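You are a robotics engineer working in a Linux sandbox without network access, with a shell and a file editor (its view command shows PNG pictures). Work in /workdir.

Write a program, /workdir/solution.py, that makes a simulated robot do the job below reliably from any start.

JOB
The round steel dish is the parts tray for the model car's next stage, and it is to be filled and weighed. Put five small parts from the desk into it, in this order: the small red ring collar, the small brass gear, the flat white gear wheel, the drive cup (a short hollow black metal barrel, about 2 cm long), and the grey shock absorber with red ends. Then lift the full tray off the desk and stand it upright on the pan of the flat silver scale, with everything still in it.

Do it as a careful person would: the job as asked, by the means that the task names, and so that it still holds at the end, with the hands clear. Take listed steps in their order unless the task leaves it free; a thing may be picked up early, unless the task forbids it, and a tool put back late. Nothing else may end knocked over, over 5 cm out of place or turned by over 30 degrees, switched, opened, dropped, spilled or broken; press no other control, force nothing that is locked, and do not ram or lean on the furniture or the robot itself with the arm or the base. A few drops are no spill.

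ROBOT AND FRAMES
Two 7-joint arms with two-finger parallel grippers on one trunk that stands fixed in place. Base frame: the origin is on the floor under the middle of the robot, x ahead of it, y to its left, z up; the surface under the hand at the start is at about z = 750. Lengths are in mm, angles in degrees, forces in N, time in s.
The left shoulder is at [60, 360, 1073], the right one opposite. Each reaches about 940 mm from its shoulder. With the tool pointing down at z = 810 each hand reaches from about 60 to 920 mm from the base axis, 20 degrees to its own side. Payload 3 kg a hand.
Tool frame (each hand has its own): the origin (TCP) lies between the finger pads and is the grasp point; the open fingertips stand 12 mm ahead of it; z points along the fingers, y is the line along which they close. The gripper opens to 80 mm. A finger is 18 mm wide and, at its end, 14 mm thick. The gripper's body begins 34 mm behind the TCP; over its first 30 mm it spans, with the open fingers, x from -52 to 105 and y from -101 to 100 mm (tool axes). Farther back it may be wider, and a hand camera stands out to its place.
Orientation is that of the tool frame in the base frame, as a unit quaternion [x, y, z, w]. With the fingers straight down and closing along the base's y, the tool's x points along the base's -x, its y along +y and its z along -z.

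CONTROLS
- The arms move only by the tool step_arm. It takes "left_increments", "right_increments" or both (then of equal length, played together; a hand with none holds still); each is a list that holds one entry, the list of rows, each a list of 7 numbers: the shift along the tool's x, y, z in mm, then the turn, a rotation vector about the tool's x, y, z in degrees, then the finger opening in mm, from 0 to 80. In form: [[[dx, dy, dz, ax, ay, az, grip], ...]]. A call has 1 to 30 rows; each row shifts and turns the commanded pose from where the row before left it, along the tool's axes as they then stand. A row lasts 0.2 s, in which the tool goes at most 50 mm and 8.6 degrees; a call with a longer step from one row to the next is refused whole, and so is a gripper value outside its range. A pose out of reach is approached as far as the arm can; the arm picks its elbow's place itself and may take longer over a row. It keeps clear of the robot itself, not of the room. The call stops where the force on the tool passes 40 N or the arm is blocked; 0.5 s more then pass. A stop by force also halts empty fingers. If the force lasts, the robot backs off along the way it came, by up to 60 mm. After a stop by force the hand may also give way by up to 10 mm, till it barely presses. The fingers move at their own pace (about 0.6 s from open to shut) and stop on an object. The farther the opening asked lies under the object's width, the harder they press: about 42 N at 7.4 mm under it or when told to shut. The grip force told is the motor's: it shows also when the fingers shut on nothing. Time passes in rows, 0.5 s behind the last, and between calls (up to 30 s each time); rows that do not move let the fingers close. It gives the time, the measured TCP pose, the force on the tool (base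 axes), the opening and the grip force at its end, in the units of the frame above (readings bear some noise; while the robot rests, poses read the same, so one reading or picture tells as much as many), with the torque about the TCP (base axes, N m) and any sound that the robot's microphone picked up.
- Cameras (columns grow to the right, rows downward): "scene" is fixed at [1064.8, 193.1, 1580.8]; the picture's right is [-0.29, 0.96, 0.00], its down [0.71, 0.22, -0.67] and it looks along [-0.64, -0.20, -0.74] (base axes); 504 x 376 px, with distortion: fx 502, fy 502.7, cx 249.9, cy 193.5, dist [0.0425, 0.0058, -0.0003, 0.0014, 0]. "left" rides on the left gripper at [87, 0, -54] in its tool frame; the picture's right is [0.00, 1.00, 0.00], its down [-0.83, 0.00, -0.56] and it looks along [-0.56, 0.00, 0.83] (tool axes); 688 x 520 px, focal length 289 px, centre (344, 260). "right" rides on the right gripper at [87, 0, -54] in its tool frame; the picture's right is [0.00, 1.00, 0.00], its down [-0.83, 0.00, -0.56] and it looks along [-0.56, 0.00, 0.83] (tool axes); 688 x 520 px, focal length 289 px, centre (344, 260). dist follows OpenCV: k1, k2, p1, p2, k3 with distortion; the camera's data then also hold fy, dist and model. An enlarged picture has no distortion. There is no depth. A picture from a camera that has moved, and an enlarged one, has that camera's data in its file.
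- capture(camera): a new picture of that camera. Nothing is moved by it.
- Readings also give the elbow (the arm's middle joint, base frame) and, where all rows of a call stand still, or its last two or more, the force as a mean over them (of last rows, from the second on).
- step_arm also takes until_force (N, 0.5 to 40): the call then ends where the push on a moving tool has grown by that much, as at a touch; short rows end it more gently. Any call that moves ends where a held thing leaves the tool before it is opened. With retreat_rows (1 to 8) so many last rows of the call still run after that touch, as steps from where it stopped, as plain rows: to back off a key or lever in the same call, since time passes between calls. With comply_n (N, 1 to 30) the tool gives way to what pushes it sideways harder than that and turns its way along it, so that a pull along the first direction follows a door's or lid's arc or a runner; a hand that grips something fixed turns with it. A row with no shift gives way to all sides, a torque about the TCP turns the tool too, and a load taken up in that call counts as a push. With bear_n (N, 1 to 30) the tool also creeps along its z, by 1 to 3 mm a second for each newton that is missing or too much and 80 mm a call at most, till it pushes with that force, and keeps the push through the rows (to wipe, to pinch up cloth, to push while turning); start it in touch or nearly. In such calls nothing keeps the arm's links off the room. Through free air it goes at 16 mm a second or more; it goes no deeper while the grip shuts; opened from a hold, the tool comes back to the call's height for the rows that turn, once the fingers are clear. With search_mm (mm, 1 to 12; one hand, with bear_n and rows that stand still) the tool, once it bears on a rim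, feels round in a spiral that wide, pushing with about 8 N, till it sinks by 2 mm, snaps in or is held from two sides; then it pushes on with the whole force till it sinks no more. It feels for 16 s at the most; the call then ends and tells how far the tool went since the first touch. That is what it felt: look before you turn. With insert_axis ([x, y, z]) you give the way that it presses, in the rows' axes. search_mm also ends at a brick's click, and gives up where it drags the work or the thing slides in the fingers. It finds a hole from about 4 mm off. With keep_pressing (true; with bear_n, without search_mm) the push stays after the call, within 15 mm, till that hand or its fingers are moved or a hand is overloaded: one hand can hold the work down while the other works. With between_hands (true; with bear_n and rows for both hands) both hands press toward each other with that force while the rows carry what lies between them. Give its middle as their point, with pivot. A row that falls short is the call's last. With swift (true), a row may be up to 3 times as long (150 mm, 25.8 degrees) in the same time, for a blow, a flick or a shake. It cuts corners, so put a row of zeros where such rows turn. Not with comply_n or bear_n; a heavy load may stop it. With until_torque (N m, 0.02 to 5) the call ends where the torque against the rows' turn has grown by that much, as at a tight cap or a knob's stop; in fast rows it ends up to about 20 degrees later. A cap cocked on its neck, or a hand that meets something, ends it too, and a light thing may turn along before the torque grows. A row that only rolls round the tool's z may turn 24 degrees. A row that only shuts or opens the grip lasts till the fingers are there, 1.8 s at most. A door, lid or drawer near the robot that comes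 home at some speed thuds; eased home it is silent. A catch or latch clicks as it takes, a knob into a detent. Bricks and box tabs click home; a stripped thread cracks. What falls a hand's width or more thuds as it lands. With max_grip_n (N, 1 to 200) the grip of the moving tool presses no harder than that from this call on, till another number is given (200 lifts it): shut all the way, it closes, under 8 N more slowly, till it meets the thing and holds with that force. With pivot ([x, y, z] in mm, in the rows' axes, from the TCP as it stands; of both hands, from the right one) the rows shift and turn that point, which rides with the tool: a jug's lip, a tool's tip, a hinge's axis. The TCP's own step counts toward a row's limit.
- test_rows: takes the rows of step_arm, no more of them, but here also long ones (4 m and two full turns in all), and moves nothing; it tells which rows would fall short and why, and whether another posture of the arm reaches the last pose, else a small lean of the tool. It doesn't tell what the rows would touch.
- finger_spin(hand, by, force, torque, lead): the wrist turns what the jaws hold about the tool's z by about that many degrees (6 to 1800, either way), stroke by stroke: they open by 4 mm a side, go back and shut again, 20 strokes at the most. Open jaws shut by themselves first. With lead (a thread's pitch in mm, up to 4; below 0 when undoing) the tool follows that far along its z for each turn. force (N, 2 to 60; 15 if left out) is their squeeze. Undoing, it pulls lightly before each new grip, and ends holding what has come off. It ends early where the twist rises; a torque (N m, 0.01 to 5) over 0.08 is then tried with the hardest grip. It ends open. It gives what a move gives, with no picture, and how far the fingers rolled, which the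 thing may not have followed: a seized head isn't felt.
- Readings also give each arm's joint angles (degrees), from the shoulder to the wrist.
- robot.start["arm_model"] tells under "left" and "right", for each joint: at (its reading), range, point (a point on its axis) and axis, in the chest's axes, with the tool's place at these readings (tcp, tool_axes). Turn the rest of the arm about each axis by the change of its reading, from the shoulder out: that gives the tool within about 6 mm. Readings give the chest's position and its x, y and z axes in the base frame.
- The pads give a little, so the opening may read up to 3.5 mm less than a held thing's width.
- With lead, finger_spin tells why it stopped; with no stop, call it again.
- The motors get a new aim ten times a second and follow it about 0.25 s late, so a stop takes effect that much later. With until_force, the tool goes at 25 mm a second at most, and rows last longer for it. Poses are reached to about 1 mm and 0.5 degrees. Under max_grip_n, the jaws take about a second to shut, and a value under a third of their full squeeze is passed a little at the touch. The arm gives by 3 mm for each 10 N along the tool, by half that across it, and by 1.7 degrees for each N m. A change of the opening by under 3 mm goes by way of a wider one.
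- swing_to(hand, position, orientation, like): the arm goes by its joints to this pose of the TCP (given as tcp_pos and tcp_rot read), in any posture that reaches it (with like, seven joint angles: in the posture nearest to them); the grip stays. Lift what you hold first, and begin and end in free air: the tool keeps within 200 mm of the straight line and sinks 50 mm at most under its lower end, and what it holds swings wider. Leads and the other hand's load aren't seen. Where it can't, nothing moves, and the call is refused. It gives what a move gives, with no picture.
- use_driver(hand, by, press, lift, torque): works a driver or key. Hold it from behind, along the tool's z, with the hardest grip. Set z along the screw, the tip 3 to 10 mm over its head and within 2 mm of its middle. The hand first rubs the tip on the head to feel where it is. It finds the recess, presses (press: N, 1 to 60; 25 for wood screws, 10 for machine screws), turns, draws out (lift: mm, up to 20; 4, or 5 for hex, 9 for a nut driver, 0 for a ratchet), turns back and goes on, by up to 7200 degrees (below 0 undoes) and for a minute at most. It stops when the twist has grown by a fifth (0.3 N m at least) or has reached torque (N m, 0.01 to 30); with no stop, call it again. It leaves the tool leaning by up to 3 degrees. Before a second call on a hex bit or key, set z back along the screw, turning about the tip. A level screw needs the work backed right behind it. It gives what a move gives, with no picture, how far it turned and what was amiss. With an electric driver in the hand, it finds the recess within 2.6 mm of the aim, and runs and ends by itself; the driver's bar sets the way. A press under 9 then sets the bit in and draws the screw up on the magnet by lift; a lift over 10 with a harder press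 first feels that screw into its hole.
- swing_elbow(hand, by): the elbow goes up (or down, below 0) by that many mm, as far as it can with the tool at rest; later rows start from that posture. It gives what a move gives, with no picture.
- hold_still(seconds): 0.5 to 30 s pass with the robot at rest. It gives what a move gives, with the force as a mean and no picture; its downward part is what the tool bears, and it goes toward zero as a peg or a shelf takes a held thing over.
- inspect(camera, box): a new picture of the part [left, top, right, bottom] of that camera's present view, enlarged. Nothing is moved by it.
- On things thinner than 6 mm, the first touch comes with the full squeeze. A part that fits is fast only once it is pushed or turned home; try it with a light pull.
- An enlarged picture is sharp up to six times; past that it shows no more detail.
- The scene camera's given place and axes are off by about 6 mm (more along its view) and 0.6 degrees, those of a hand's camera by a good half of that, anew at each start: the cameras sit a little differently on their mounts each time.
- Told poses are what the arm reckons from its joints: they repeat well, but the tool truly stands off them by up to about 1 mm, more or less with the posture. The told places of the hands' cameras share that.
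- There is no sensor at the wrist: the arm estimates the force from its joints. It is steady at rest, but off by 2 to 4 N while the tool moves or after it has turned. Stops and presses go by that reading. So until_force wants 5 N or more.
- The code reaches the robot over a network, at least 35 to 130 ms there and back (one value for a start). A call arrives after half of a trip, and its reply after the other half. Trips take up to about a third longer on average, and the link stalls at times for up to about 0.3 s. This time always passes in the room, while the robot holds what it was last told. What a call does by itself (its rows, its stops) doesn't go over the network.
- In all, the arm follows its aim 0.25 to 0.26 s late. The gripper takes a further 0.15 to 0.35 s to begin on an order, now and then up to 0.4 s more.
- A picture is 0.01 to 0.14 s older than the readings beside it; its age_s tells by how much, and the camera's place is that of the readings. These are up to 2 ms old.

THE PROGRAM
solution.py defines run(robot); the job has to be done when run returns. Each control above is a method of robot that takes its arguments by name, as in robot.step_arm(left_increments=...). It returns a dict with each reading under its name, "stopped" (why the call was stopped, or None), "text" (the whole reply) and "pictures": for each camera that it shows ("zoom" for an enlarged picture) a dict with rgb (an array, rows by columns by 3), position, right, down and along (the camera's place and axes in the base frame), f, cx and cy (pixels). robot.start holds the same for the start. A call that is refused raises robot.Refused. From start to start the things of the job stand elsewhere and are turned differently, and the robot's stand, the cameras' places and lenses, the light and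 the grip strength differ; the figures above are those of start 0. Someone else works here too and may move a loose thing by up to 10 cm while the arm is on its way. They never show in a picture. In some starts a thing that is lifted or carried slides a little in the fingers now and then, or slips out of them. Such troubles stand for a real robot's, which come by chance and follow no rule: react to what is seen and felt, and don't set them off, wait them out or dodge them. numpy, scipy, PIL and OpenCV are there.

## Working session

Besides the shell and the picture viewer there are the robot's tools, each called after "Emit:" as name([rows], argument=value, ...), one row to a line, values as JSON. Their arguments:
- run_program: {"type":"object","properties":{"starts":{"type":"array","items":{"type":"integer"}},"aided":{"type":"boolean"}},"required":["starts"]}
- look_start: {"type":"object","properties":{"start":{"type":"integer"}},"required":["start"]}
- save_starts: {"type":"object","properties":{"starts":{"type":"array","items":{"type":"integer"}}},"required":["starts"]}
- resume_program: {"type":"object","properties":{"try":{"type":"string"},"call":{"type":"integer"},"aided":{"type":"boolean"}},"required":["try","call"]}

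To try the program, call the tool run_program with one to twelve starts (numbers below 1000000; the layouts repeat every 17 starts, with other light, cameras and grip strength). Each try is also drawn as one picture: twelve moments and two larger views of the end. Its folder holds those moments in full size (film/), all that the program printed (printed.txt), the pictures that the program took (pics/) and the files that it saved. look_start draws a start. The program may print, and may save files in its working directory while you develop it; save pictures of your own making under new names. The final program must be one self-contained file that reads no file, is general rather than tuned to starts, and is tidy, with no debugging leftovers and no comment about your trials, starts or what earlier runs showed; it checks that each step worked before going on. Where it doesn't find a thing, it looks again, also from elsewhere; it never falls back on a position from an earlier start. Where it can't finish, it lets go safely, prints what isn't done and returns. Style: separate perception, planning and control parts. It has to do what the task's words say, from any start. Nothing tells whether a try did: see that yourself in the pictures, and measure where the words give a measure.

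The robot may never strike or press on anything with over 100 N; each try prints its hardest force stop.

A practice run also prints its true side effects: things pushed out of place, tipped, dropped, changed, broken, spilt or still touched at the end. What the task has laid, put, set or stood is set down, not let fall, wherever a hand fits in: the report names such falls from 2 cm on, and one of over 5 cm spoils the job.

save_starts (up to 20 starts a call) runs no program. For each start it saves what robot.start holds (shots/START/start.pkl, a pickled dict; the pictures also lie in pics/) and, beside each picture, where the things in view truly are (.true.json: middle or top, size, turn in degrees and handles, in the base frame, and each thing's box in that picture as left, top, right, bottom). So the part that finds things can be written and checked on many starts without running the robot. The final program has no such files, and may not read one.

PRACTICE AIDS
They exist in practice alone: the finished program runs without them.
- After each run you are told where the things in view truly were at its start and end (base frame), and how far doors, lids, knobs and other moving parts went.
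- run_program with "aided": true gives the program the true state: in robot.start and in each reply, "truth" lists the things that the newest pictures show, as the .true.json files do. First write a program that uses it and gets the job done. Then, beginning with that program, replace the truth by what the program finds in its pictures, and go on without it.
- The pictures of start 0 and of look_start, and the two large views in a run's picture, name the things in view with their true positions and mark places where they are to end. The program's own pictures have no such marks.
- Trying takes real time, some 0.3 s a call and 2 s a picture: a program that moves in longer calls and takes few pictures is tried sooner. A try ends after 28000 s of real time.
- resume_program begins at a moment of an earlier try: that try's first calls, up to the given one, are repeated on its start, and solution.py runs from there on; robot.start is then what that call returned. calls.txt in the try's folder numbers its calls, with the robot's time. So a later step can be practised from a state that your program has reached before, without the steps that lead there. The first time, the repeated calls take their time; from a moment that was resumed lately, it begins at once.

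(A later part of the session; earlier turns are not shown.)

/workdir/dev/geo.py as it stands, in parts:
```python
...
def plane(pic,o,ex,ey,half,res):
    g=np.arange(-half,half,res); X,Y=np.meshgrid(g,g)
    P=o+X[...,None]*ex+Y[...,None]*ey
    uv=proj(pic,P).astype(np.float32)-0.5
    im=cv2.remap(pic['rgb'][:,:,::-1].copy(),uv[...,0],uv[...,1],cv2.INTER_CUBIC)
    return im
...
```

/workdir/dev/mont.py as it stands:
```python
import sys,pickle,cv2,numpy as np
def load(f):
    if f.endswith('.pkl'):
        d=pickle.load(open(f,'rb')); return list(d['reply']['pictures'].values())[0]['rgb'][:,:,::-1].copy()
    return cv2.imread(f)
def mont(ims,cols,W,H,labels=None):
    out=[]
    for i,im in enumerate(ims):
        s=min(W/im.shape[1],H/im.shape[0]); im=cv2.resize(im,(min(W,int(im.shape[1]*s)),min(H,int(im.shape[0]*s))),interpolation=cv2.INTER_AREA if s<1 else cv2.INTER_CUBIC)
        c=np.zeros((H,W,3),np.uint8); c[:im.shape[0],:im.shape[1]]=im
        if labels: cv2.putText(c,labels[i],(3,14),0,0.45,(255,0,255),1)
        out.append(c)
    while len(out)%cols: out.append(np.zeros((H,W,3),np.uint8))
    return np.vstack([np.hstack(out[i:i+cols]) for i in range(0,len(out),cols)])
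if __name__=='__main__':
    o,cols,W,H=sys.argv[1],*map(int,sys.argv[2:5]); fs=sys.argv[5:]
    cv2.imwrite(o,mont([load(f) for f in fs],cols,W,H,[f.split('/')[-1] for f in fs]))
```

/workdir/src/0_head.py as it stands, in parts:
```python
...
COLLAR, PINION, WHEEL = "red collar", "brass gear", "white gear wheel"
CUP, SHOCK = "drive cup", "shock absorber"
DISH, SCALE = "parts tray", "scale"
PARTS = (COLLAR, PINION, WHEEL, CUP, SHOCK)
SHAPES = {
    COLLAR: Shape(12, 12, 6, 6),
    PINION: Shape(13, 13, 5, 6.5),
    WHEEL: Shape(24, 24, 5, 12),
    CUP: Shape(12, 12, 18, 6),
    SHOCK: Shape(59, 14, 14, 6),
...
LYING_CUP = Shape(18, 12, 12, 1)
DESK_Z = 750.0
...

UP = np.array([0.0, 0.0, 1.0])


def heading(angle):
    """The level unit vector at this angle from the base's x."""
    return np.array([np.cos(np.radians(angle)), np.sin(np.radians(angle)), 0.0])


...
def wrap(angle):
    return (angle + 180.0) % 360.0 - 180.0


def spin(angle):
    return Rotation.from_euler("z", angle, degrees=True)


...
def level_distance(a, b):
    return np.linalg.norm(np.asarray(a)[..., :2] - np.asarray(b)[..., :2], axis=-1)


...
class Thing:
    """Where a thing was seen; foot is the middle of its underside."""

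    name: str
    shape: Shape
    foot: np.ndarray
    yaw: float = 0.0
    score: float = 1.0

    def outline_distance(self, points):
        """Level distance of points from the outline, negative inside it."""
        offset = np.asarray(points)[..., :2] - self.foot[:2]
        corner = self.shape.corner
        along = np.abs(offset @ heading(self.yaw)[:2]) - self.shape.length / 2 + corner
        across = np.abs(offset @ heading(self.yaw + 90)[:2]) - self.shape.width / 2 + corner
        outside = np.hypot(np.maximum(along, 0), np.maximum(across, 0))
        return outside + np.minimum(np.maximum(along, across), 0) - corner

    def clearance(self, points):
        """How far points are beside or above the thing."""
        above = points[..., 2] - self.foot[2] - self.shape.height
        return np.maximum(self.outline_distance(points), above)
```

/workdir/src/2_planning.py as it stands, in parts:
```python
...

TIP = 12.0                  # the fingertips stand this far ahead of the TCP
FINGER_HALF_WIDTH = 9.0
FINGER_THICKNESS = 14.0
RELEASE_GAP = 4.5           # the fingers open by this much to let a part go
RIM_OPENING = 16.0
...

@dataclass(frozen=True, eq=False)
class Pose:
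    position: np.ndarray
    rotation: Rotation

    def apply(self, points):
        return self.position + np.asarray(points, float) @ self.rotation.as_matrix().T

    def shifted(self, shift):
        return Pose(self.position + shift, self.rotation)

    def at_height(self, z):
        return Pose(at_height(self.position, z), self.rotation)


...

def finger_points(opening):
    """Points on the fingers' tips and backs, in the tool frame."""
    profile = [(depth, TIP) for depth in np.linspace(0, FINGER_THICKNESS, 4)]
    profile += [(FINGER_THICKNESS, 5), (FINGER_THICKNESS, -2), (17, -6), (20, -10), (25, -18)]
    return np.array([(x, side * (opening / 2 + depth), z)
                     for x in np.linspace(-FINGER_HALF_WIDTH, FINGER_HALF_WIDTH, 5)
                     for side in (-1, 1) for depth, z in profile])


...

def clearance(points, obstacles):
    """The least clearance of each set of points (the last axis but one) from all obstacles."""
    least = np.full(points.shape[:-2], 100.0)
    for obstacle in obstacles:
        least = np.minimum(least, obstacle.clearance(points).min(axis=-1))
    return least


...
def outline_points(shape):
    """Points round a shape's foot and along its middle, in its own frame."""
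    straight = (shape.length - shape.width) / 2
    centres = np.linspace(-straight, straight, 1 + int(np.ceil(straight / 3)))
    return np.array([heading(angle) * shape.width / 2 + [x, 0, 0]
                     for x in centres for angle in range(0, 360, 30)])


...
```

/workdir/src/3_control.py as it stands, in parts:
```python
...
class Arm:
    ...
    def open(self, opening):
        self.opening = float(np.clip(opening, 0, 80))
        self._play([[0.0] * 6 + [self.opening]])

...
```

View /workdir/view/a.png

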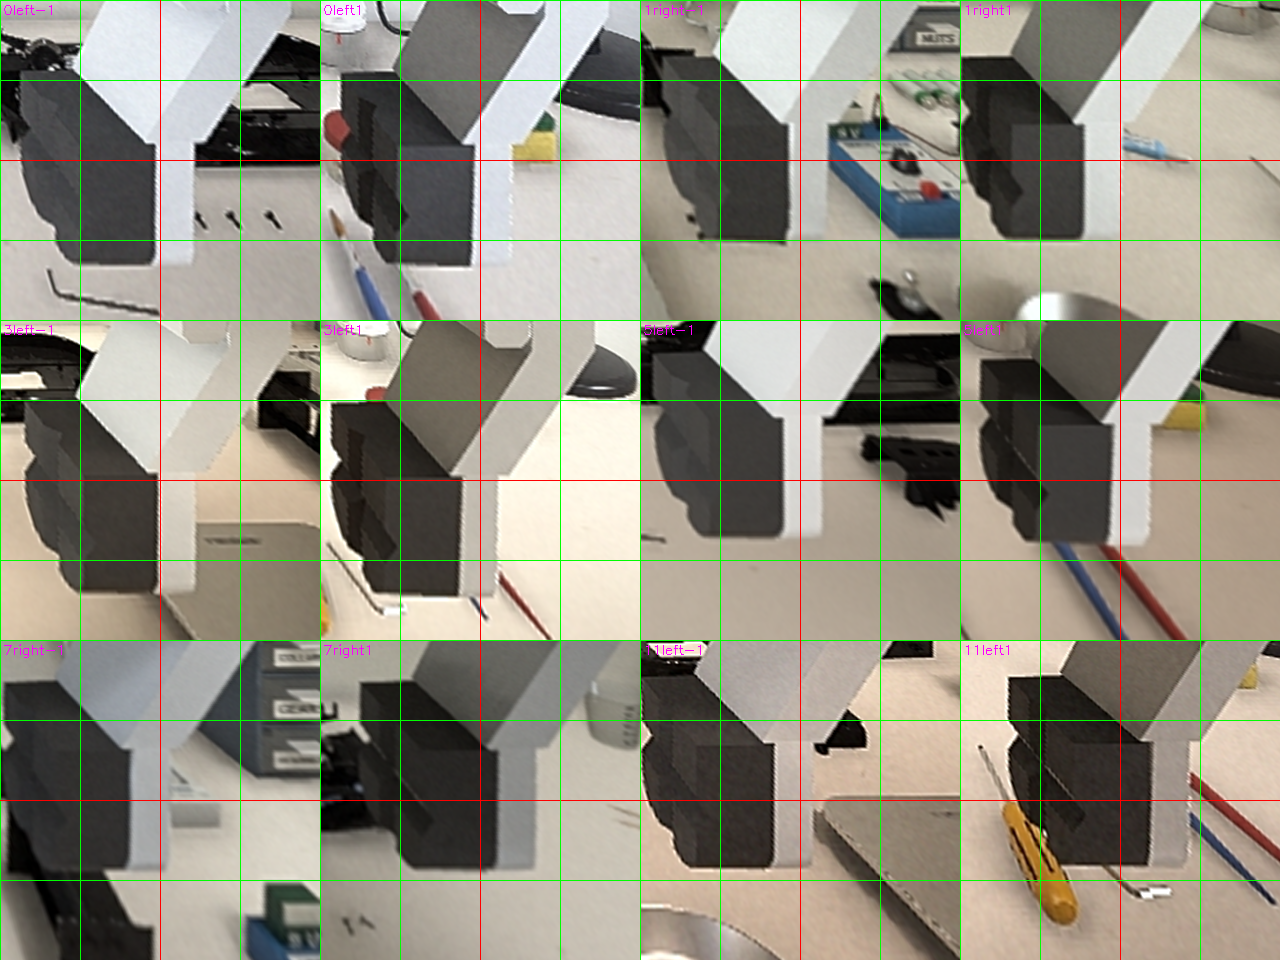

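```bash
cd /workdir && python3 - <<'E'
import re
h=open('src/0_head.py').read()
p=open('src/2_planning.py').read()
# move Pose and finger geometry to the head
pose=p[p.index('@dataclass(frozen=True, eq=False)\nclass Pose'):p.index('@dataclass(frozen=True, eq=False)\nclass Grasp')]
p=p.replace(pose,'')
fp=p[p.index('def finger_points'):p.index('def clearance(points, obstacles)')]
p=p.replace(fp,'')
consts=p[p.index('TIP = 12.0'):p.index('RELEASE_GAP')]
p=p.replace(consts,'')
h=h.replace('UP = np.array',consts+'\nUP = np.array')
h=h.replace('@dataclass(frozen=True, eq=False)\nclass Thing',fp+pose+'@dataclass(frozen=True, eq=False)\nclass Thing')
h=h.replace("    score: float = 1.0\n","    score: float = 1.0\n    tilt: Rotation = Rotation.identity()\n")
open('src/0_head.py','w').write(h); open('src/2_planning.py','w').write(p)
E
cat > src/1_perception.py <<'E'
# ======================================================================================
# Perception
# ======================================================================================

RIM_RADIUS, RIM_HEIGHT = 49.7, 20.0     # of the dish's visible edge
PAD_THICKNESS, PAD_LENGTH = 8.7, 15.0
MIN_SCORE = {COLLAR: 0.0, PINION: 0.0, WHEEL: 0.0, CUP: 0.0, SHOCK: 0.0, DISH: 0.0, SCALE: 0.0}


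def ramp(value, low, high):
    return np.clip((value - low) / (high - low), 0.0, 1.0)


def blur(image, sigma):
    return cv2.GaussianBlur(image, (0, 0), sigma)


def circle(radius, z=0.0, count=36):
    return np.array([heading(angle) * radius + UP * z
                     for angle in np.arange(count) * 360 / count])


def peaks(image, spacing, least, count):
    """Columns and rows of the highest local maxima."""
    tops = (image >= cv2.dilate(image, np.ones((spacing, spacing)))) & (image > least)
    rows, columns = np.nonzero(tops)
    chosen = []
    for index in np.argsort(-image[rows, columns])[:50 * count]:
        pixel = np.array([columns[index], rows[index]], float)
        if all(np.abs(pixel - other).max() > spacing / 2 for other in chosen):
            chosen.append(pixel)
    return chosen[:count]


def climb(score, start, steps):
    """The nearby maximum of a function, and its value."""
    start = np.asarray(start, float)
    simplex = np.vstack([start, start + np.diag(steps)])
    result = optimize.minimize(lambda x: -score(x), start, method="Nelder-Mead", options={
        "initial_simplex": simplex, "xatol": 0.05, "fatol": 1e-3, "maxfev": 80 * len(start)})
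    return result.x, -float(result.fun)


class View:
    """A hand camera's picture.

    mount holds the camera's error on the gripper: a shift and a turn in the tool's axes.
    """

    def __init__(self, picture, tool, opening, mount=(0.0,) * 6):
        self.picture, self.tool, self.opening = picture, tool, opening
        self.rgb = np.ascontiguousarray(picture["rgb"])
        self.focal = picture["f"]
        self.middle = np.array([picture["cx"], picture["cy"]]) - 0.5
        self.position = picture["position"] + tool.rotation.apply(mount[:3])
        turn = Rotation.from_rotvec(tool.rotation.apply(mount[3:]), degrees=True)
        self.axes = turn.apply([picture[key] for key in ("right", "down", "along")])

    def project(self, points):
        seen = (points - self.position) @ self.axes.T
        return self.middle + self.focal * seen[..., :2] / np.maximum(seen[..., 2:], 1.0)

    def unhidden(self):
        """A mask of the picture without the hand's own fingers and body."""
        mask = np.ones(self.rgb.shape[:2], np.uint8)
        inner = self.opening / 2 - 1.5
        pieces = [[(y, z) for y in (-130, 130) for z in (-27, -45)]]
        for side in (-1, 1):
            pieces.append([(side * (inner + y), z) for y in (0, 17) for z in (TIP + 1.5, -4)])
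            pieces.append([(side * (inner + y), z)
                           for y, z in ((6, -2), (17, 0), (29, -18), (29, -34), (6, -34))])
        for piece in pieces:
            corners = self.tool.apply([(x, y, z) for x in (-11, 11) for y, z in piece])
            cv2.fillConvexPoly(mask, cv2.convexHull(self.project(corners).astype(np.int32)), 0)
        return mask


def measure_mount(view):
    """The camera's error on its mount, from where it sees the dark pads, or None."""
    light = blur(np.sqrt(view.rgb.astype(np.float32).mean(axis=2)), 0.7)
    steps = np.arange(-26, 26.1, 1.0)
    shifts = np.stack(np.meshgrid(steps, steps), axis=-1).reshape(-1, 1, 2)
    share = np.linspace(0.12, 0.88, 12)[:, None]
    corners, pixels = [], []
    for side in (-1, 1):
        face, back, root = FINGER_HALF_WIDTH, view.opening / 2 + PAD_THICKNESS, TIP - PAD_LENGTH
        # Each edge of the pad: its two ends, and the way out of the pad.
        edges = np.array([[(face, back, root), (face, back, TIP), (0, 1, 0)],
                          [(face, back, TIP), (face, view.opening / 2, TIP), (0, 0, 1)],
                          [(face, back - 0.9, root), (-face, back - 0.9, root), (0, 0.7, -0.7)]])
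        edges = edges * [1, side, 1]
        line = np.vstack([a + share * (b - a) for a, b, _ in edges])
        out = 0.5 * np.repeat(edges[:, 2], len(share), axis=0)
        outside, inside = (view.project(view.tool.apply(line + way)) for way in (out, -out))

        def contrast(shift):
            pale, dark = (ndimage.map_coordinates(light, (spots + shift).T[::-1], order=1)
                          for spots in (outside, inside))
            return np.tanh((pale - dark) / 3).mean(axis=0)

        shift, score = climb(contrast, shifts[np.argmax(contrast(shifts)), 0], [0.5, 0.5])
        if score < 0.5:
            return None
        corners.append(view.tool.apply(line.mean(axis=0)))
        pixels.append(view.project(corners[-1]) + shift)

    def misfit(mount):
        seen = View(view.picture, view.tool, view.opening, mount).project(np.array(corners))
        return np.r_[(seen - pixels).ravel() / 0.2, mount[:3] / 2.5, mount[3:] / 0.3]

    return optimize.least_squares(misfit, np.zeros(6)).x


class TopView:
    """A square of a level plane as a view shows it: columns along x, rows along y."""

    def __init__(self, view, centre, reach, pitch):
        self.camera, self.pitch = view.position, pitch
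        self.origin = np.asarray(centre, float) - [reach, reach, 0]
        span = np.arange(int(2 * reach / pitch) + 1)
        source = view.project(self.place(np.stack(np.meshgrid(span, span), axis=-1)))
        source = np.clip(source, -10, 10000).astype(np.float32)
        shrink = np.linalg.norm(view.project(centre + view.axes[0] * pitch) - view.project(centre))
        smooth = blur(view.rgb.astype(np.float32), np.clip(0.4 * shrink, 0.3, 2.0))
        self.rgb = cv2.remap(smooth, source, None, cv2.INTER_LINEAR,
                             borderMode=cv2.BORDER_REPLICATE)
        valid = cv2.remap(view.unhidden(), source, None, cv2.INTER_NEAREST)
        self.valid = cv2.erode(valid, np.ones((5, 5))).astype(np.float32)
        self._trace_edges()
        self._sort_colours()

    def _trace_edges(self):
        """How much of a sharp edge each pixel is, and which way it runs; shadows are soft."""
        light = np.log(self.rgb + 20)
        detail = blur(light, 0.7) - blur(light, 2.5)
        dx, dy = (cv2.Sobel(detail, -1, *order, scale=1 / 8) for order in ((1, 0), (0, 1)))
        xx, yy, xy = (blur(product.mean(axis=2), 0.8) for product in (dx * dx, dy * dy, dx * dy))
        energy = xx + yy
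        grain = np.quantile(energy[self.valid > 0], 0.3) if self.valid.any() else 0.0
        weight = self.valid / (energy + 8 * grain + 0.006 ** 2)
        self.edge_strength = np.sqrt(energy) * self.valid
        self.edges = energy * weight
        self.edge_cos, self.edge_sin = (xx - yy) * weight, 2 * xy * weight

    def _sort_colours(self):
        light = np.log(blur(self.rgb, 0.6) + 6)
        grey = light.mean(axis=2)
        pale = (self.valid > 0) & (grey >= np.median(grey))
        cast = np.median(light[pale], axis=0) if pale.any() else np.zeros(3)
        warm = light[..., 0] - light[..., 1] - np.clip(cast[0] - cast[1], -0.15, 0.15)
        golden = light[..., 1] - light[..., 2] - np.clip(cast[1] - cast[2], -0.2, 0.2)
        self.red = (ramp(warm, 0.3, 0.6) * ramp(warm - golden, 0.0, 0.2) * self.valid).astype("f4")
        self.brass = (ramp(golden, 0.25, 0.5) * ramp(golden - warm, 0.0, 0.2)
                      * ramp(warm, -0.15, -0.05) * self.valid).astype("f4")
        size = int(26 / self.pitch)
        around = cv2.morphologyEx(blur(grey, 1.5), cv2.MORPH_CLOSE, np.ones((size, size)))
        dark = ramp(around - light.max(axis=2), 0.45, 0.9)
        self.black = (dark * (1 - self.red) * (1 - self.brass) * self.valid).astype("f4")

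    def place(self, pixels):
        pixels = np.asarray(pixels, float)
        return self.origin + np.concatenate([pixels * self.pitch, 0 * pixels[..., :1]], axis=-1)

    def pixel(self, points):
        """Where points at any height show."""
        scale = (self.camera[2] - self.origin[2]) / (self.camera[2] - points[..., 2:])
        return (self.camera + (points - self.camera) * scale - self.origin)[..., :2] / self.pitch

    def sample(self, image, points):
        return ndimage.map_coordinates(image, self.pixel(points).T[::-1], order=1).T

    def follows_edges(self, points, tangents):
        """How well the visible part of an outline lies along edges, from 0 to 1."""
        along = self.pixel(points + tangents) - self.pixel(points)
        normal = 2 * np.arctan2(along[:, 0], -along[:, 1])
        match = (self.sample(self.edge_cos, points) * np.cos(normal)
                 + self.sample(self.edge_sin, points) * np.sin(normal))
        return match.sum() / max(self.sample(self.valid, points).sum(), 0.6 * len(points))

    def outline_votes(self, points, tangents):
        """The same for every place of an outline that lies in the plane."""
        offsets = np.rint(points[:, :2] / self.pitch).astype(int)
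        half = np.abs(offsets).max()
        normal = 2 * np.arctan2(tangents[:, 0], -tangents[:, 1])

        def gather(image, weights):
            kernel = np.zeros((2 * half + 1,) * 2, np.float32)
            np.add.at(kernel, (offsets[:, 1] + half, offsets[:, 0] + half), weights)
            return cv2.filter2D(image, -1, kernel, borderType=cv2.BORDER_CONSTANT)

        match = gather(self.edge_cos, np.cos(normal)) + gather(self.edge_sin, np.sin(normal))
        return match / np.maximum(gather(self.valid, 1.0), 0.6 * len(points))


def find_dish(view, centre, reach):
    """The dish within reach of a place, standing at that place's height, or None."""
    rim, tangents = circle(RIM_RADIUS, RIM_HEIGHT, 120), spin(90).apply(circle(1.0, 0, 120))
    top = TopView(view, centre + UP * RIM_HEIGHT, reach + 55, 1.0)
    best = None
    for pixel in peaks(top.outline_votes(rim, tangents), 15, 0.15, 2):
        foot = top.place(pixel) - UP * RIM_HEIGHT
        fine = TopView(view, top.place(pixel), 62, 0.5)
        shift, score = climb(lambda x: fine.follows_edges(rim + foot + x, tangents)
                             - (x[2] / 20) ** 2, [0, 0, 0], [0.7, 0.7, 2.0])
        if score > (best.score if best else MIN_SCORE[DISH]):
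            middle = fine.place(fine.pixel(foot + shift + UP * RIM_HEIGHT))
            best = Thing(DISH, SHAPES[DISH], middle - UP * RIM_HEIGHT, shift[2], score)
    return best


def scale_outline():
    """Points and tangents on the edges of the scale's top, its display and its button."""
    points, tangents = [], []
    for middle, half_length, half_width, corner, step in (
            ((0, 0, 0), 109.5, 84.5, 16, 4), ((-86, 0, 0), 13, 29, 1, 3)):
        for angle in range(0, 360, 90):
            depth, half = (half_length, half_width)[::1 if angle % 180 == 0 else -1]
            for offset in np.arange(corner - half, half - corner, step):
                points.append(middle + heading(angle) * depth + heading(angle + 90) * offset)
                tangents.append(heading(angle + 90))
    points.extend(circle(8.5, 2.0, 24) + (-86, -55, 0))
    tangents.extend(spin(90).apply(circle(1.0, 0.0, 24)))
    return np.array(points), np.array(tangents)


def find_scale(view, centre, reach):
    """The scale within reach of a place, or None; its yaw points away from the display."""
    points, tangents = scale_outline()
    lift = UP * SHAPES[SCALE].height
    top = TopView(view, at_height(centre, DESK_Z) + lift, reach + 140, 2.5)
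    guesses = []
    for yaw in range(0, 360, 4):
        votes = top.outline_votes(spin(yaw).apply(points), spin(yaw).apply(tangents))
        _, score, _, pixel = cv2.minMaxLoc(votes)
        guesses.append((score, *top.place(pixel)[:2], yaw))
    best = None
    for _, *guess in sorted(guesses, reverse=True)[:4]:
        for plan in (top, TopView(view, at_height(guess, DESK_Z) + lift, 150, 1.0)):
            guess, score = climb(lambda x: plan.follows_edges(
                spin(x[2]).apply(points) + at_height(x, DESK_Z) + lift,
                spin(x[2]).apply(tangents)), guess, [plan.pitch] * 3)
        if score > (best.score if best else MIN_SCORE[SCALE]):
            best = Thing(SCALE, SHAPES[SCALE], at_height(guess, DESK_Z), wrap(guess[2]), score)
    return best


def fit_silhouette(top, colour, foot, solid):
    """The place near foot where a convex solid best fills a patch of colour, and how well."""
    half = int(22 / top.pitch)
    corners = top.pixel(foot + solid) - top.pixel(foot) + half
    filled = np.zeros((2 * half + 1,) * 2, np.uint8)
    middle = corners.mean(axis=0) - half
    hull = cv2.convexHull(np.rint((corners - middle) * 16).astype(np.int32))
    cv2.fillConvexPoly(filled, hull, 1, shift=4)
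    away = ndimage.distance_transform_edt(1 - filled) * top.pitch
    inside, around = (np.argwhere(mask)[:, ::-1] - half + middle + top.pixel(foot)
                      for mask in (away == 0, (away > 0.6) & (away < 3)))

    def contrast(shift):
        within, without = (ndimage.map_coordinates(colour, (pixels + shift).T[::-1], order=1)
                           for pixels in (inside, around))
        return within.mean() - without.mean()

    shift, score = climb(contrast, [0, 0], [2, 2])
    seen = ndimage.map_coordinates(top.valid, (around + shift).T[::-1], order=0).mean()
    return foot + at_height(shift * top.pitch, 0), score - (1 - seen)


def find_barrel(top, name, colour):
    """The best match for a small round part of one colour."""
    shape = SHAPES[name]
    radius = shape.width / 2
    upright = np.vstack([circle(radius), circle(radius, shape.height)])
    postures = [(shape, 0.0, upright)]
    if name == CUP:
        lying = upright[:, ::-1] + [-shape.height / 2, 0, radius]
        postures += [(LYING_CUP, yaw, spin(yaw).apply(lying)) for yaw in range(0, 180, 15)]
    blobs = blur(colour, 3.5 / top.pitch) - blur(colour, 10 / top.pitch)
    found = []
    for pixel in peaks(blobs, int(12 / top.pitch), 0.15, 6):
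        for posture, yaw, solid in postures:
            middle = top.place(pixel) + UP * posture.height / 2
            foot = top.place(2 * pixel - top.pixel(middle))
            foot, score = fit_silhouette(top, colour, foot, solid)
            found.append(Thing(name, posture, foot, yaw, score - 0.04 * (posture is LYING_CUP)))
            if score < 0.3 and posture is shape:
                break
    return found


def find_wheel(top):
    """Matches for the white wheel: a plain disc between a toothed rim and a hole."""
    height = SHAPES[WHEEL].height
    teeth, hole = circle(11.0, height), circle(2.4, height, 12)
    disc = np.vstack([circle(radius, height, 18) for radius in (5.5, 7.5)])
    outside = circle(14.5, height)
    coloured = np.maximum.reduce([top.red, top.brass, top.black])
    busy = blur(np.log(top.edge_strength + 0.004), 0.7 / top.pitch) - np.log(0.004)

    def rate(foot):
        plain = top.sample(busy, foot + disc).mean(axis=-1, keepdims=True)
        rim, eye = (np.tanh(top.sample(busy, foot + ring) - plain).mean(axis=-1)
                    for ring in (teeth, hole))
        return (np.minimum(rim, eye + 0.1) + rim) / 2 - top.sample(coloured, foot + disc).mean(-1)

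    def ring_mean(radius):
        half = int(14 / top.pitch)
        kernel = np.zeros((2 * half + 1,) * 2, np.float32)
        cv2.circle(kernel, (half, half), round(radius / top.pitch), 1.0, 2)
        return cv2.filter2D(top.edges, -1, kernel / kernel.sum())

    votes = np.minimum(ring_mean(11.3), ring_mean(2.5)) - ring_mean(6.7)
    found = []
    for pixel in peaks(votes, int(12 / top.pitch), 0.1, 6):
        foot = top.place(2 * pixel - top.pixel(top.place(pixel) + UP * height))
        shift, score = climb(lambda x: rate(foot + at_height(x, 0)), [0, 0], [0.7, 0.7])
        found.append(Thing(WHEEL, SHAPES[WHEEL], foot + at_height(shift, 0), 0.0, score))
    return found


def find_shock(top):
    """Matches for the shock absorber: a spring between red ends and black eyes."""
    def patch(along, across):
        return np.array([(x, y, 7.0) for x in along for y in across])

    cap_at = 18.0
    marks = [(top.red, patch((16, 18, 20), (-5.5, -3, 0, 3, 5.5))),
             (top.red, patch((-19.5, -18), (-6, -4, 4, 6))),
             (top.black, patch((-27, -25, 25.5, 27.5), (-2, 0, 2))),
             (top.edges * (1 - top.red), patch(range(-12, 11, 2), (-5, -2, 2, 5)))]
    beside = patch((-19.5, -18, 16, 18, 20), (-8.5, 8.5))

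    def rate(x):
        turn, foot = spin(x[2]).as_matrix().T, at_height(x, top.origin[2])
        means = [top.sample(image, foot + points @ turn).mean() for image, points in marks]
        return (0.7 * np.mean(means) + 0.3 * min(means)
                - 0.4 * top.sample(top.red, foot + beside @ turn).mean())

    found = []
    for pixel in peaks(blur(top.red, 2.5 / top.pitch), int(10 / top.pitch), 0.3, 6):
        cap = top.place(2 * pixel - top.pixel(top.place(pixel) + UP * 7))
        guesses = [(*(cap - heading(yaw) * cap_at)[:2], yaw) for yaw in range(0, 360, 6)]
        x, score = climb(rate, max(guesses, key=rate), [1.5, 1.5, 3])
        found.append(Thing(SHOCK, SHAPES[SHOCK], at_height(x, top.origin[2]), wrap(x[2]), score))
    return found


def find_parts(view, centre, reach):
    """The parts within reach of a place that stand at that place's height."""
    top = TopView(view, centre, reach, 0.5)
    matches = [find_shock(top), find_wheel(top), find_barrel(top, COLLAR, top.red),
               find_barrel(top, PINION, top.brass), find_barrel(top, CUP, top.black)]
    return sum(matches, [])


def find_clutter(view, centre, reach): return np.zeros((0, 2))


E
cat > dev/ev.py <<'E'
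import sys,json,pickle,time,glob,os
exec(''.join(open(f).read() for f in sorted(glob.glob('src/*.py'))))
np.set_printoptions(precision=1,suppress=True,linewidth=200)
sys.path.insert(0,'dev')
from mont import mont
def truth(p,n):
    t=p['truth'].get(n)
    if t is None: return None
    foot=at_height(t['centre'],t['foot_top_z'][0]); yaw=0; shape=SHAPES[n]
    if n==SHOCK: yaw=t['yaw']-90; foot=foot-heading(yaw)*11.5
    if n==SCALE: yaw=t['yaw']+90
    if n==CUP and 45<t['tilt']<135: shape=LYING_CUP
    return Thing(n,shape,foot,yaw)
def mkview(p,mount=(0.,)*6):
    pic=dict(p['pic'],rgb=cv2.imdecode(p['png'],1))
    return View(pic,Pose(p['pos'],Rotation.from_quat(p['quat'])),p['width'],mount)
def load(run):
    d=pickle.load(open(run+'/data.pkl','rb')); M={}
    for p in d['pics']:
        if M.get(p['side']) is None and p['pic']['f']<290 and p['width']>70: M[p['side']]=measure_mount(mkview(p))
    d['M']=M
    return d
E
cat > dev/e1.py <<'E'
exec(open('dev/ev.py').read())
A=[]
for s in range(17):
    d=pickle.load(open(f'shots/{s}/start.pkl','rb'))
    run=f'runs/005_start{s}'; M=load(run)['M'] if os.path.exists(run) else {}
    for h in ('left','right'):
        m=measure_mount(View(d['pictures'][h],Pose(np.array(d[h+'_tcp_pos']),Rotation.from_quat(d[h+'_tcp_rot'])),80))
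        if M or m is None: print(s,h,m,M.get(h))
        if m is not None: A.append(m)
print(np.mean(A,0),np.std(A,0))
E
python3 dev/e1.py
cat > dev/e2.py <<'E'
exec(open('dev/ev.py').read())
from collections import defaultdict
which=sys.argv[1]; S=defaultdict(list); F=defaultdict(list); t0=time.time(); nc=0
for run in sys.argv[2:]:
    d=load(run)
    for nm,i,a in d['calls']:
        if nm!='find_'+which or i<0: continue
        p=d['pics'][i]; v=mkview(p,d['M'][p['side']]); c,reach=a[0],a[1]
        far=v.position[2]>1000
        if which=='parts' and not far: reach=min(reach,75)
        res=globals()[nm](v,c,reach); nc+=1
        res=[res] if isinstance(res,Thing) else (res or [])
        for n in (PARTS if which=='parts' else [DISH if which=='dish' else SCALE]):
            t=truth(p,n); mine=[r for r in res if r.name==n]; tag=f"{run.split('/')[-1].replace('start','')}:{i}"
            tol=(8 if far else 5) if which=='parts' else 10
            hit=[r for r in mine if t is not None and level_distance(r.foot,t.foot)<tol]
            kind='far' if far else 'desk' if c[2]<752 else 'raised'
            if t is not None and np.abs(t.foot-c)[:2].max()<reach-(0 if which!='parts' else 32 if n==SHOCK else 18) and abs(t.foot[2]-c[2])<3.5:
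                pts=v.project(t.foot+spin(t.yaw).apply(outline_points(t.shape))+UP*t.shape.height*.7); u=v.unhidden()
                vis=ndimage.map_coordinates(u,pts.T[::-1],order=0).mean()
                if vis>(0.99 if which=='parts' else .5):
                    b=max(hit,key=lambda r:r.score) if hit else None
                    e=v.tool.rotation.inv().apply(at_height(b.foot-t.foot,0))[:2] if b else [np.nan]*2
                    S[n,kind].append((b.score if b else -1,*e,wrap(b.yaw-t.yaw) if b else np.nan,tag+('L' if b and b.shape!=t.shape else '')))
            for r in mine:
                if r not in hit:
                    near=[m[:9] for m in SHAPES if truth(p,m) is not None and truth(p,m).outline_distance(r.foot)<5]
                    F[n].append((r.score,tag,near[:1] or r.foot[:2].round().tolist()))
for k in sorted(S):
    a=np.array([x[:4] for x in S[k]]); o=np.argsort(a[:,0])
    print(k,len(a),'med %.2f'%np.median(a[:,0]),'err',np.nanmean(a[:,1:],0),np.nanstd(a[:,1:],0),'max',np.nanmax(np.abs(a[:,1:]),0),'low',[f'{a[j,0]:.2f} {S[k][j][4]}' for j in o[:3]],[x[4] for x in S[k] if x[4][-1]=='L'][:4])
for n in F: print('FALSE',n,[f'{s:.2f} {t} {w}' for s,t,w in sorted(F[n],key=lambda x:-x[0]) if w!=['shock abs'] or os.getenv('ALL')][:6])
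print((time.time()-t0)/nc,'s per call')
E
python3 dev/e2.py parts runs/005* & (python3 dev/e2.py dish runs/005*; python3 dev/e2.py scale runs/005*) > /tmp/o2 2>&1; wait; cat /tmp/o2
```

```text
3 left [ 0.8  1.1 -2.6 -0.2 -0.   0.1] [ 0.8  1.4 -2.7 -0.1 -0.   0. ]
3 right [ 1.3  1.1 -5.5 -0.2 -0.1  0.1] [ 1.6  0.5 -6.  -0.2 -0.1  0.1]
5 left [ 0.1 -0.3  3.9 -0.2  0.1  0.2] [ 0.3  0.   3.5 -0.3  0.1  0.2]
5 right None None
7 left [ 0.2  3.6  0.6 -0.2  0.   0. ] [ 0.4  3.8  0.2 -0.3  0.   0. ]
7 right [-1.3 -2.8  4.  -0.1  0.1  0.1] [-1.  -3.4  3.2 -0.1  0.   0.2]
11 left [-3.4 -3.3  5.6  0.2  0.1 -0. ] [-3.6 -3.2  5.4  0.2  0.1 -0. ]
11 right [-4.2  3.   3.9 -0.1  0.  -0. ] [-5.1  3.2  4.6 -0.1  0.  -0. ]
15 left [-2.1  2.   2.1 -0.4  0.   0.2] [-2.3  2.4  2.3 -0.4  0.   0.2]
15 right [-0.8 -3.   4.5  0.   0.1  0.1] [-1.  -3.5  3.8  0.1  0.1  0.1]
16 left [ 1.  -0.1  0.8  0.1  0.  -0.1] [ 1.1 -0.1  0.4  0.1  0.  -0.1]
16 right [ 2.2  1.  -4.4 -0.3 -0.1  0.2] [ 1.7  1.  -4.8 -0.3 -0.1  0.2]
[-0.6  0.   1.7 -0.   0.   0. ] [3.3 2.  3.6 0.2 0.1 0.1]
Traceback (most recent call last):
  File "/workdir/dev/e2.py", line 8, in <module>
    p=d['pics'][i]; v=mkview(p,d['M'][p['side']]); c,reach=a[0],a[1]
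                      ~~~~~~^^^^^^^^^^^^^^^^^^^^^
  File "<string>", line 16, in mkview
  File "<string>", line 197, in __init__
TypeError: 'NoneType' object is not subscriptable
Traceback (most recent call last):
  File "/workdir/dev/e2.py", line 8, in <module>
    p=d['pics'][i]; v=mkview(p,d['M'][p['side']]); c,reach=a[0],a[1]
                      ~~~~~~^^^^^^^^^^^^^^^^^^^^^
  File "<string>", line 16, in mkview
  File "<string>", line 197, in __init__
TypeError: 'NoneType' object is not subscriptableTraceback (most recent call last):
  File "/workdir/dev/e2.py", line 8, in <module>
    p=d['pics'][i]; v=mkview(p,d['M'][p['side']]); c,reach=a[0],a[1]
                      ~~~~~~^^^^^^^^^^^^^^^^^^^^^
  File "<string>", line 16, in mkview
  File "<string>", line 197, in __init__
TypeError: 'NoneType' object is not subscriptable
```

```bash
cd /workdir && ls -la . src dev runs | head -100 && cat src/0_head.py
```

```text
.:
total 72
drwxr-xr-x  9 agent agent  4096 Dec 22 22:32 .
drwxr-xr-x 22 root  root   4096 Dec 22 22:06 ..
drwxr-xr-x  2 agent agent  4096 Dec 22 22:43 dev
drwxr-xr-x  2 agent agent  4096 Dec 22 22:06 pics
drwxr-xr-x 11 agent agent  4096 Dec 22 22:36 runs
drwxr-xr-x 19 agent agent  4096 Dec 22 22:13 shots
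-rw-r--r--  1 agent agent 36459 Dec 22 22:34 solution.py
drwxr-xr-x  2 agent agent  4096 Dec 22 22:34 src
drwxr-xr-x  3 agent agent  4096 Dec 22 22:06 start0
drwxr-xr-x  2 agent agent  4096 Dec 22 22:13 view

dev:
total 60
drwxr-xr-x 2 agent agent 4096 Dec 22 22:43 .
drwxr-xr-x 9 agent agent 4096 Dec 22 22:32 ..
-rw-r--r-- 1 agent agent 2824 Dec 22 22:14 base.py
-rw-r--r-- 1 agent agent  456 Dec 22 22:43 e1.py
-rw-r--r-- 1 agent agent 2407 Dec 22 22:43 e2.py
-rw-r--r-- 1 agent agent  936 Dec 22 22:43 ev.py
-rw-r--r-- 1 agent agent 1815 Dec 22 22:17 geo.py
-rw-r--r-- 1 agent agent 1453 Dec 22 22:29 layout.py
-rwxr-xr-x 1 agent agent  103 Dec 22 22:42 lg
-rw-r--r-- 1 agent agent  642 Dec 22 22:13 list.py
-rw-r--r-- 1 agent agent  598 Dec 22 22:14 list2.py
-rw-r--r-- 1 agent agent  949 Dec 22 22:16 mont.py
-rw-r--r-- 1 agent agent 4038 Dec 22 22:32 patch_log.py
-rw-r--r-- 1 agent agent  618 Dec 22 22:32 patch_truth.py
-rw-r--r-- 1 agent agent 1897 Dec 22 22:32 tplan.py

runs:
total 44
drwxr-xr-x 11 agent agent 4096 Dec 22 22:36 .
drwxr-xr-x  9 agent agent 4096 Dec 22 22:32 ..
drwxr-xr-x  4 agent agent 4096 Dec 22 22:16 002_start0
drwxr-xr-x  4 agent agent 4096 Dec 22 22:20 003_start0
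drwxr-xr-x  4 agent agent 4096 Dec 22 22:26 004_start0
drwxr-xr-x  4 agent agent 4096 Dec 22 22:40 005_start11
drwxr-xr-x  4 agent agent 4096 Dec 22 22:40 005_start15
drwxr-xr-x  4 agent agent 4096 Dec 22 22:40 005_start16
drwxr-xr-x  4 agent agent 4096 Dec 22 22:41 005_start3
drwxr-xr-x  4 agent agent 4096 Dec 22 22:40 005_start5
drwxr-xr-x  4 agent agent 4096 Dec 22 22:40 005_start7

src:
total 68
drwxr-xr-x 2 agent agent  4096 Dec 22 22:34 .
drwxr-xr-x 9 agent agent  4096 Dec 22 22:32 ..
-rw-r--r-- 1 agent agent  4462 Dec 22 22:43 0_head.py
-rw-r--r-- 1 agent agent 17703 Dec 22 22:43 1_perception.py
-rw-r--r-- 1 agent agent 13099 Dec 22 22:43 2_planning.py
-rw-r--r-- 1 agent agent 13212 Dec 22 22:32 3_control.py
"""Fill the steel parts tray with five small parts, then stand it on the scale.

Lengths are in mm and angles in degrees; places are in the robot's base frame.
"""

import itertools
from dataclasses import dataclass, replace

import cv2
import numpy as np
from scipy import ndimage, optimize
from scipy.spatial.transform import Rotation


# ======================================================================================
# The things of the job
# ======================================================================================

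@dataclass(frozen=True)
class Shape:
    """An upright prism on a rounded rectangle."""

    length: float
    width: float
    height: float
    corner: float

    @property
    def is_round(self):
        return self.length == self.width


COLLAR, PINION, WHEEL = "red collar", "brass gear", "white gear wheel"
CUP, SHOCK = "drive cup", "shock absorber"
DISH, SCALE = "parts tray", "scale"
PARTS = (COLLAR, PINION, WHEEL, CUP, SHOCK)

SHAPES = {
    COLLAR: Shape(12, 12, 6, 6),
    PINION: Shape(13, 13, 5, 6.5),
    WHEEL: Shape(24, 24, 5, 12),
    CUP: Shape(12, 12, 18, 6),
    SHOCK: Shape(59, 14, 14, 6),
    DISH: Shape(103, 103, 21, 51.5),
    SCALE: Shape(220, 170, 18, 5),
}
LYING_CUP = Shape(18, 12, 12, 1)

DESK_Z = 750.0
DISH_FLOOR = 4.0            # height of the dish's floor over its foot
DISH_FLOOR_RADIUS = 42.0
DISH_SLOPE = 20.0           # lean of its wall from the vertical
PAN_OFFSET = 18.0           # from the scale's middle to the pan's, away from the display
PAN_HALF_SIZE = 70.0

TIP = 12.0                  # the fingertips stand this far ahead of the TCP
FINGER_HALF_WIDTH = 9.0
FINGER_THICKNESS = 14.0

UP = np.array([0.0, 0.0, 1.0])


def heading(angle):
    """The level unit vector at this angle from the base's x."""
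    return np.array([np.cos(np.radians(angle)), np.sin(np.radians(angle)), 0.0])


def bearing(vector):
    return float(np.degrees(np.arctan2(vector[1], vector[0])))


def wrap(angle):
    return (angle + 180.0) % 360.0 - 180.0


def spin(angle):
    return Rotation.from_euler("z", angle, degrees=True)


def at_height(point, z):
    return np.array([point[0], point[1], z], float)


def level_distance(a, b):
    return np.linalg.norm(np.asarray(a)[..., :2] - np.asarray(b)[..., :2], axis=-1)


def finger_points(opening):
    """Points on the fingers' tips and backs, in the tool frame."""
    profile = [(depth, TIP) for depth in np.linspace(0, FINGER_THICKNESS, 4)]
    profile += [(FINGER_THICKNESS, 5), (FINGER_THICKNESS, -2), (17, -6), (20, -10), (25, -18)]
    return np.array([(x, side * (opening / 2 + depth), z)
                     for x in np.linspace(-FINGER_HALF_WIDTH, FINGER_HALF_WIDTH, 5)
                     for side in (-1, 1) for depth, z in profile])


# The underside of the gripper's body and of the camera's arm, in the tool frame.
BODY_POINTS = np.array([(x, y, -34.0) for x in (-25, 0, 25) for y in np.linspace(-101, 101, 11)]
                       + [(x, y, -34.0) for x in (-52, 50, 78, 105) for y in (-20, 20)])


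@dataclass(frozen=True, eq=False)
class Pose:
    position: np.ndarray
    rotation: Rotation

    def apply(self, points):
        return self.position + np.asarray(points, float) @ self.rotation.as_matrix().T

    def shifted(self, shift):
        return Pose(self.position + shift, self.rotation)

    def at_height(self, z):
        return Pose(at_height(self.position, z), self.rotation)


@dataclass(frozen=True, eq=False)
class Thing:
    """Where a thing was seen; foot is the middle of its underside."""

    name: str
    shape: Shape
    foot: np.ndarray
    yaw: float = 0.0
    score: float = 1.0
    tilt: Rotation = Rotation.identity()

    def outline_distance(self, points):
        """Level distance of points from the outline, negative inside it."""
        offset = np.asarray(points)[..., :2] - self.foot[:2]
        corner = self.shape.corner
        along = np.abs(offset @ heading(self.yaw)[:2]) - self.shape.length / 2 + corner
        across = np.abs(offset @ heading(self.yaw + 90)[:2]) - self.shape.width / 2 + corner
        outside = np.hypot(np.maximum(along, 0), np.maximum(across, 0))
        return outside + np.minimum(np.maximum(along, across), 0) - corner

    def clearance(self, points):
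        """How far points are beside or above the thing."""
        above = points[..., 2] - self.foot[2] - self.shape.height
        return np.maximum(self.outline_distance(points), above)
```

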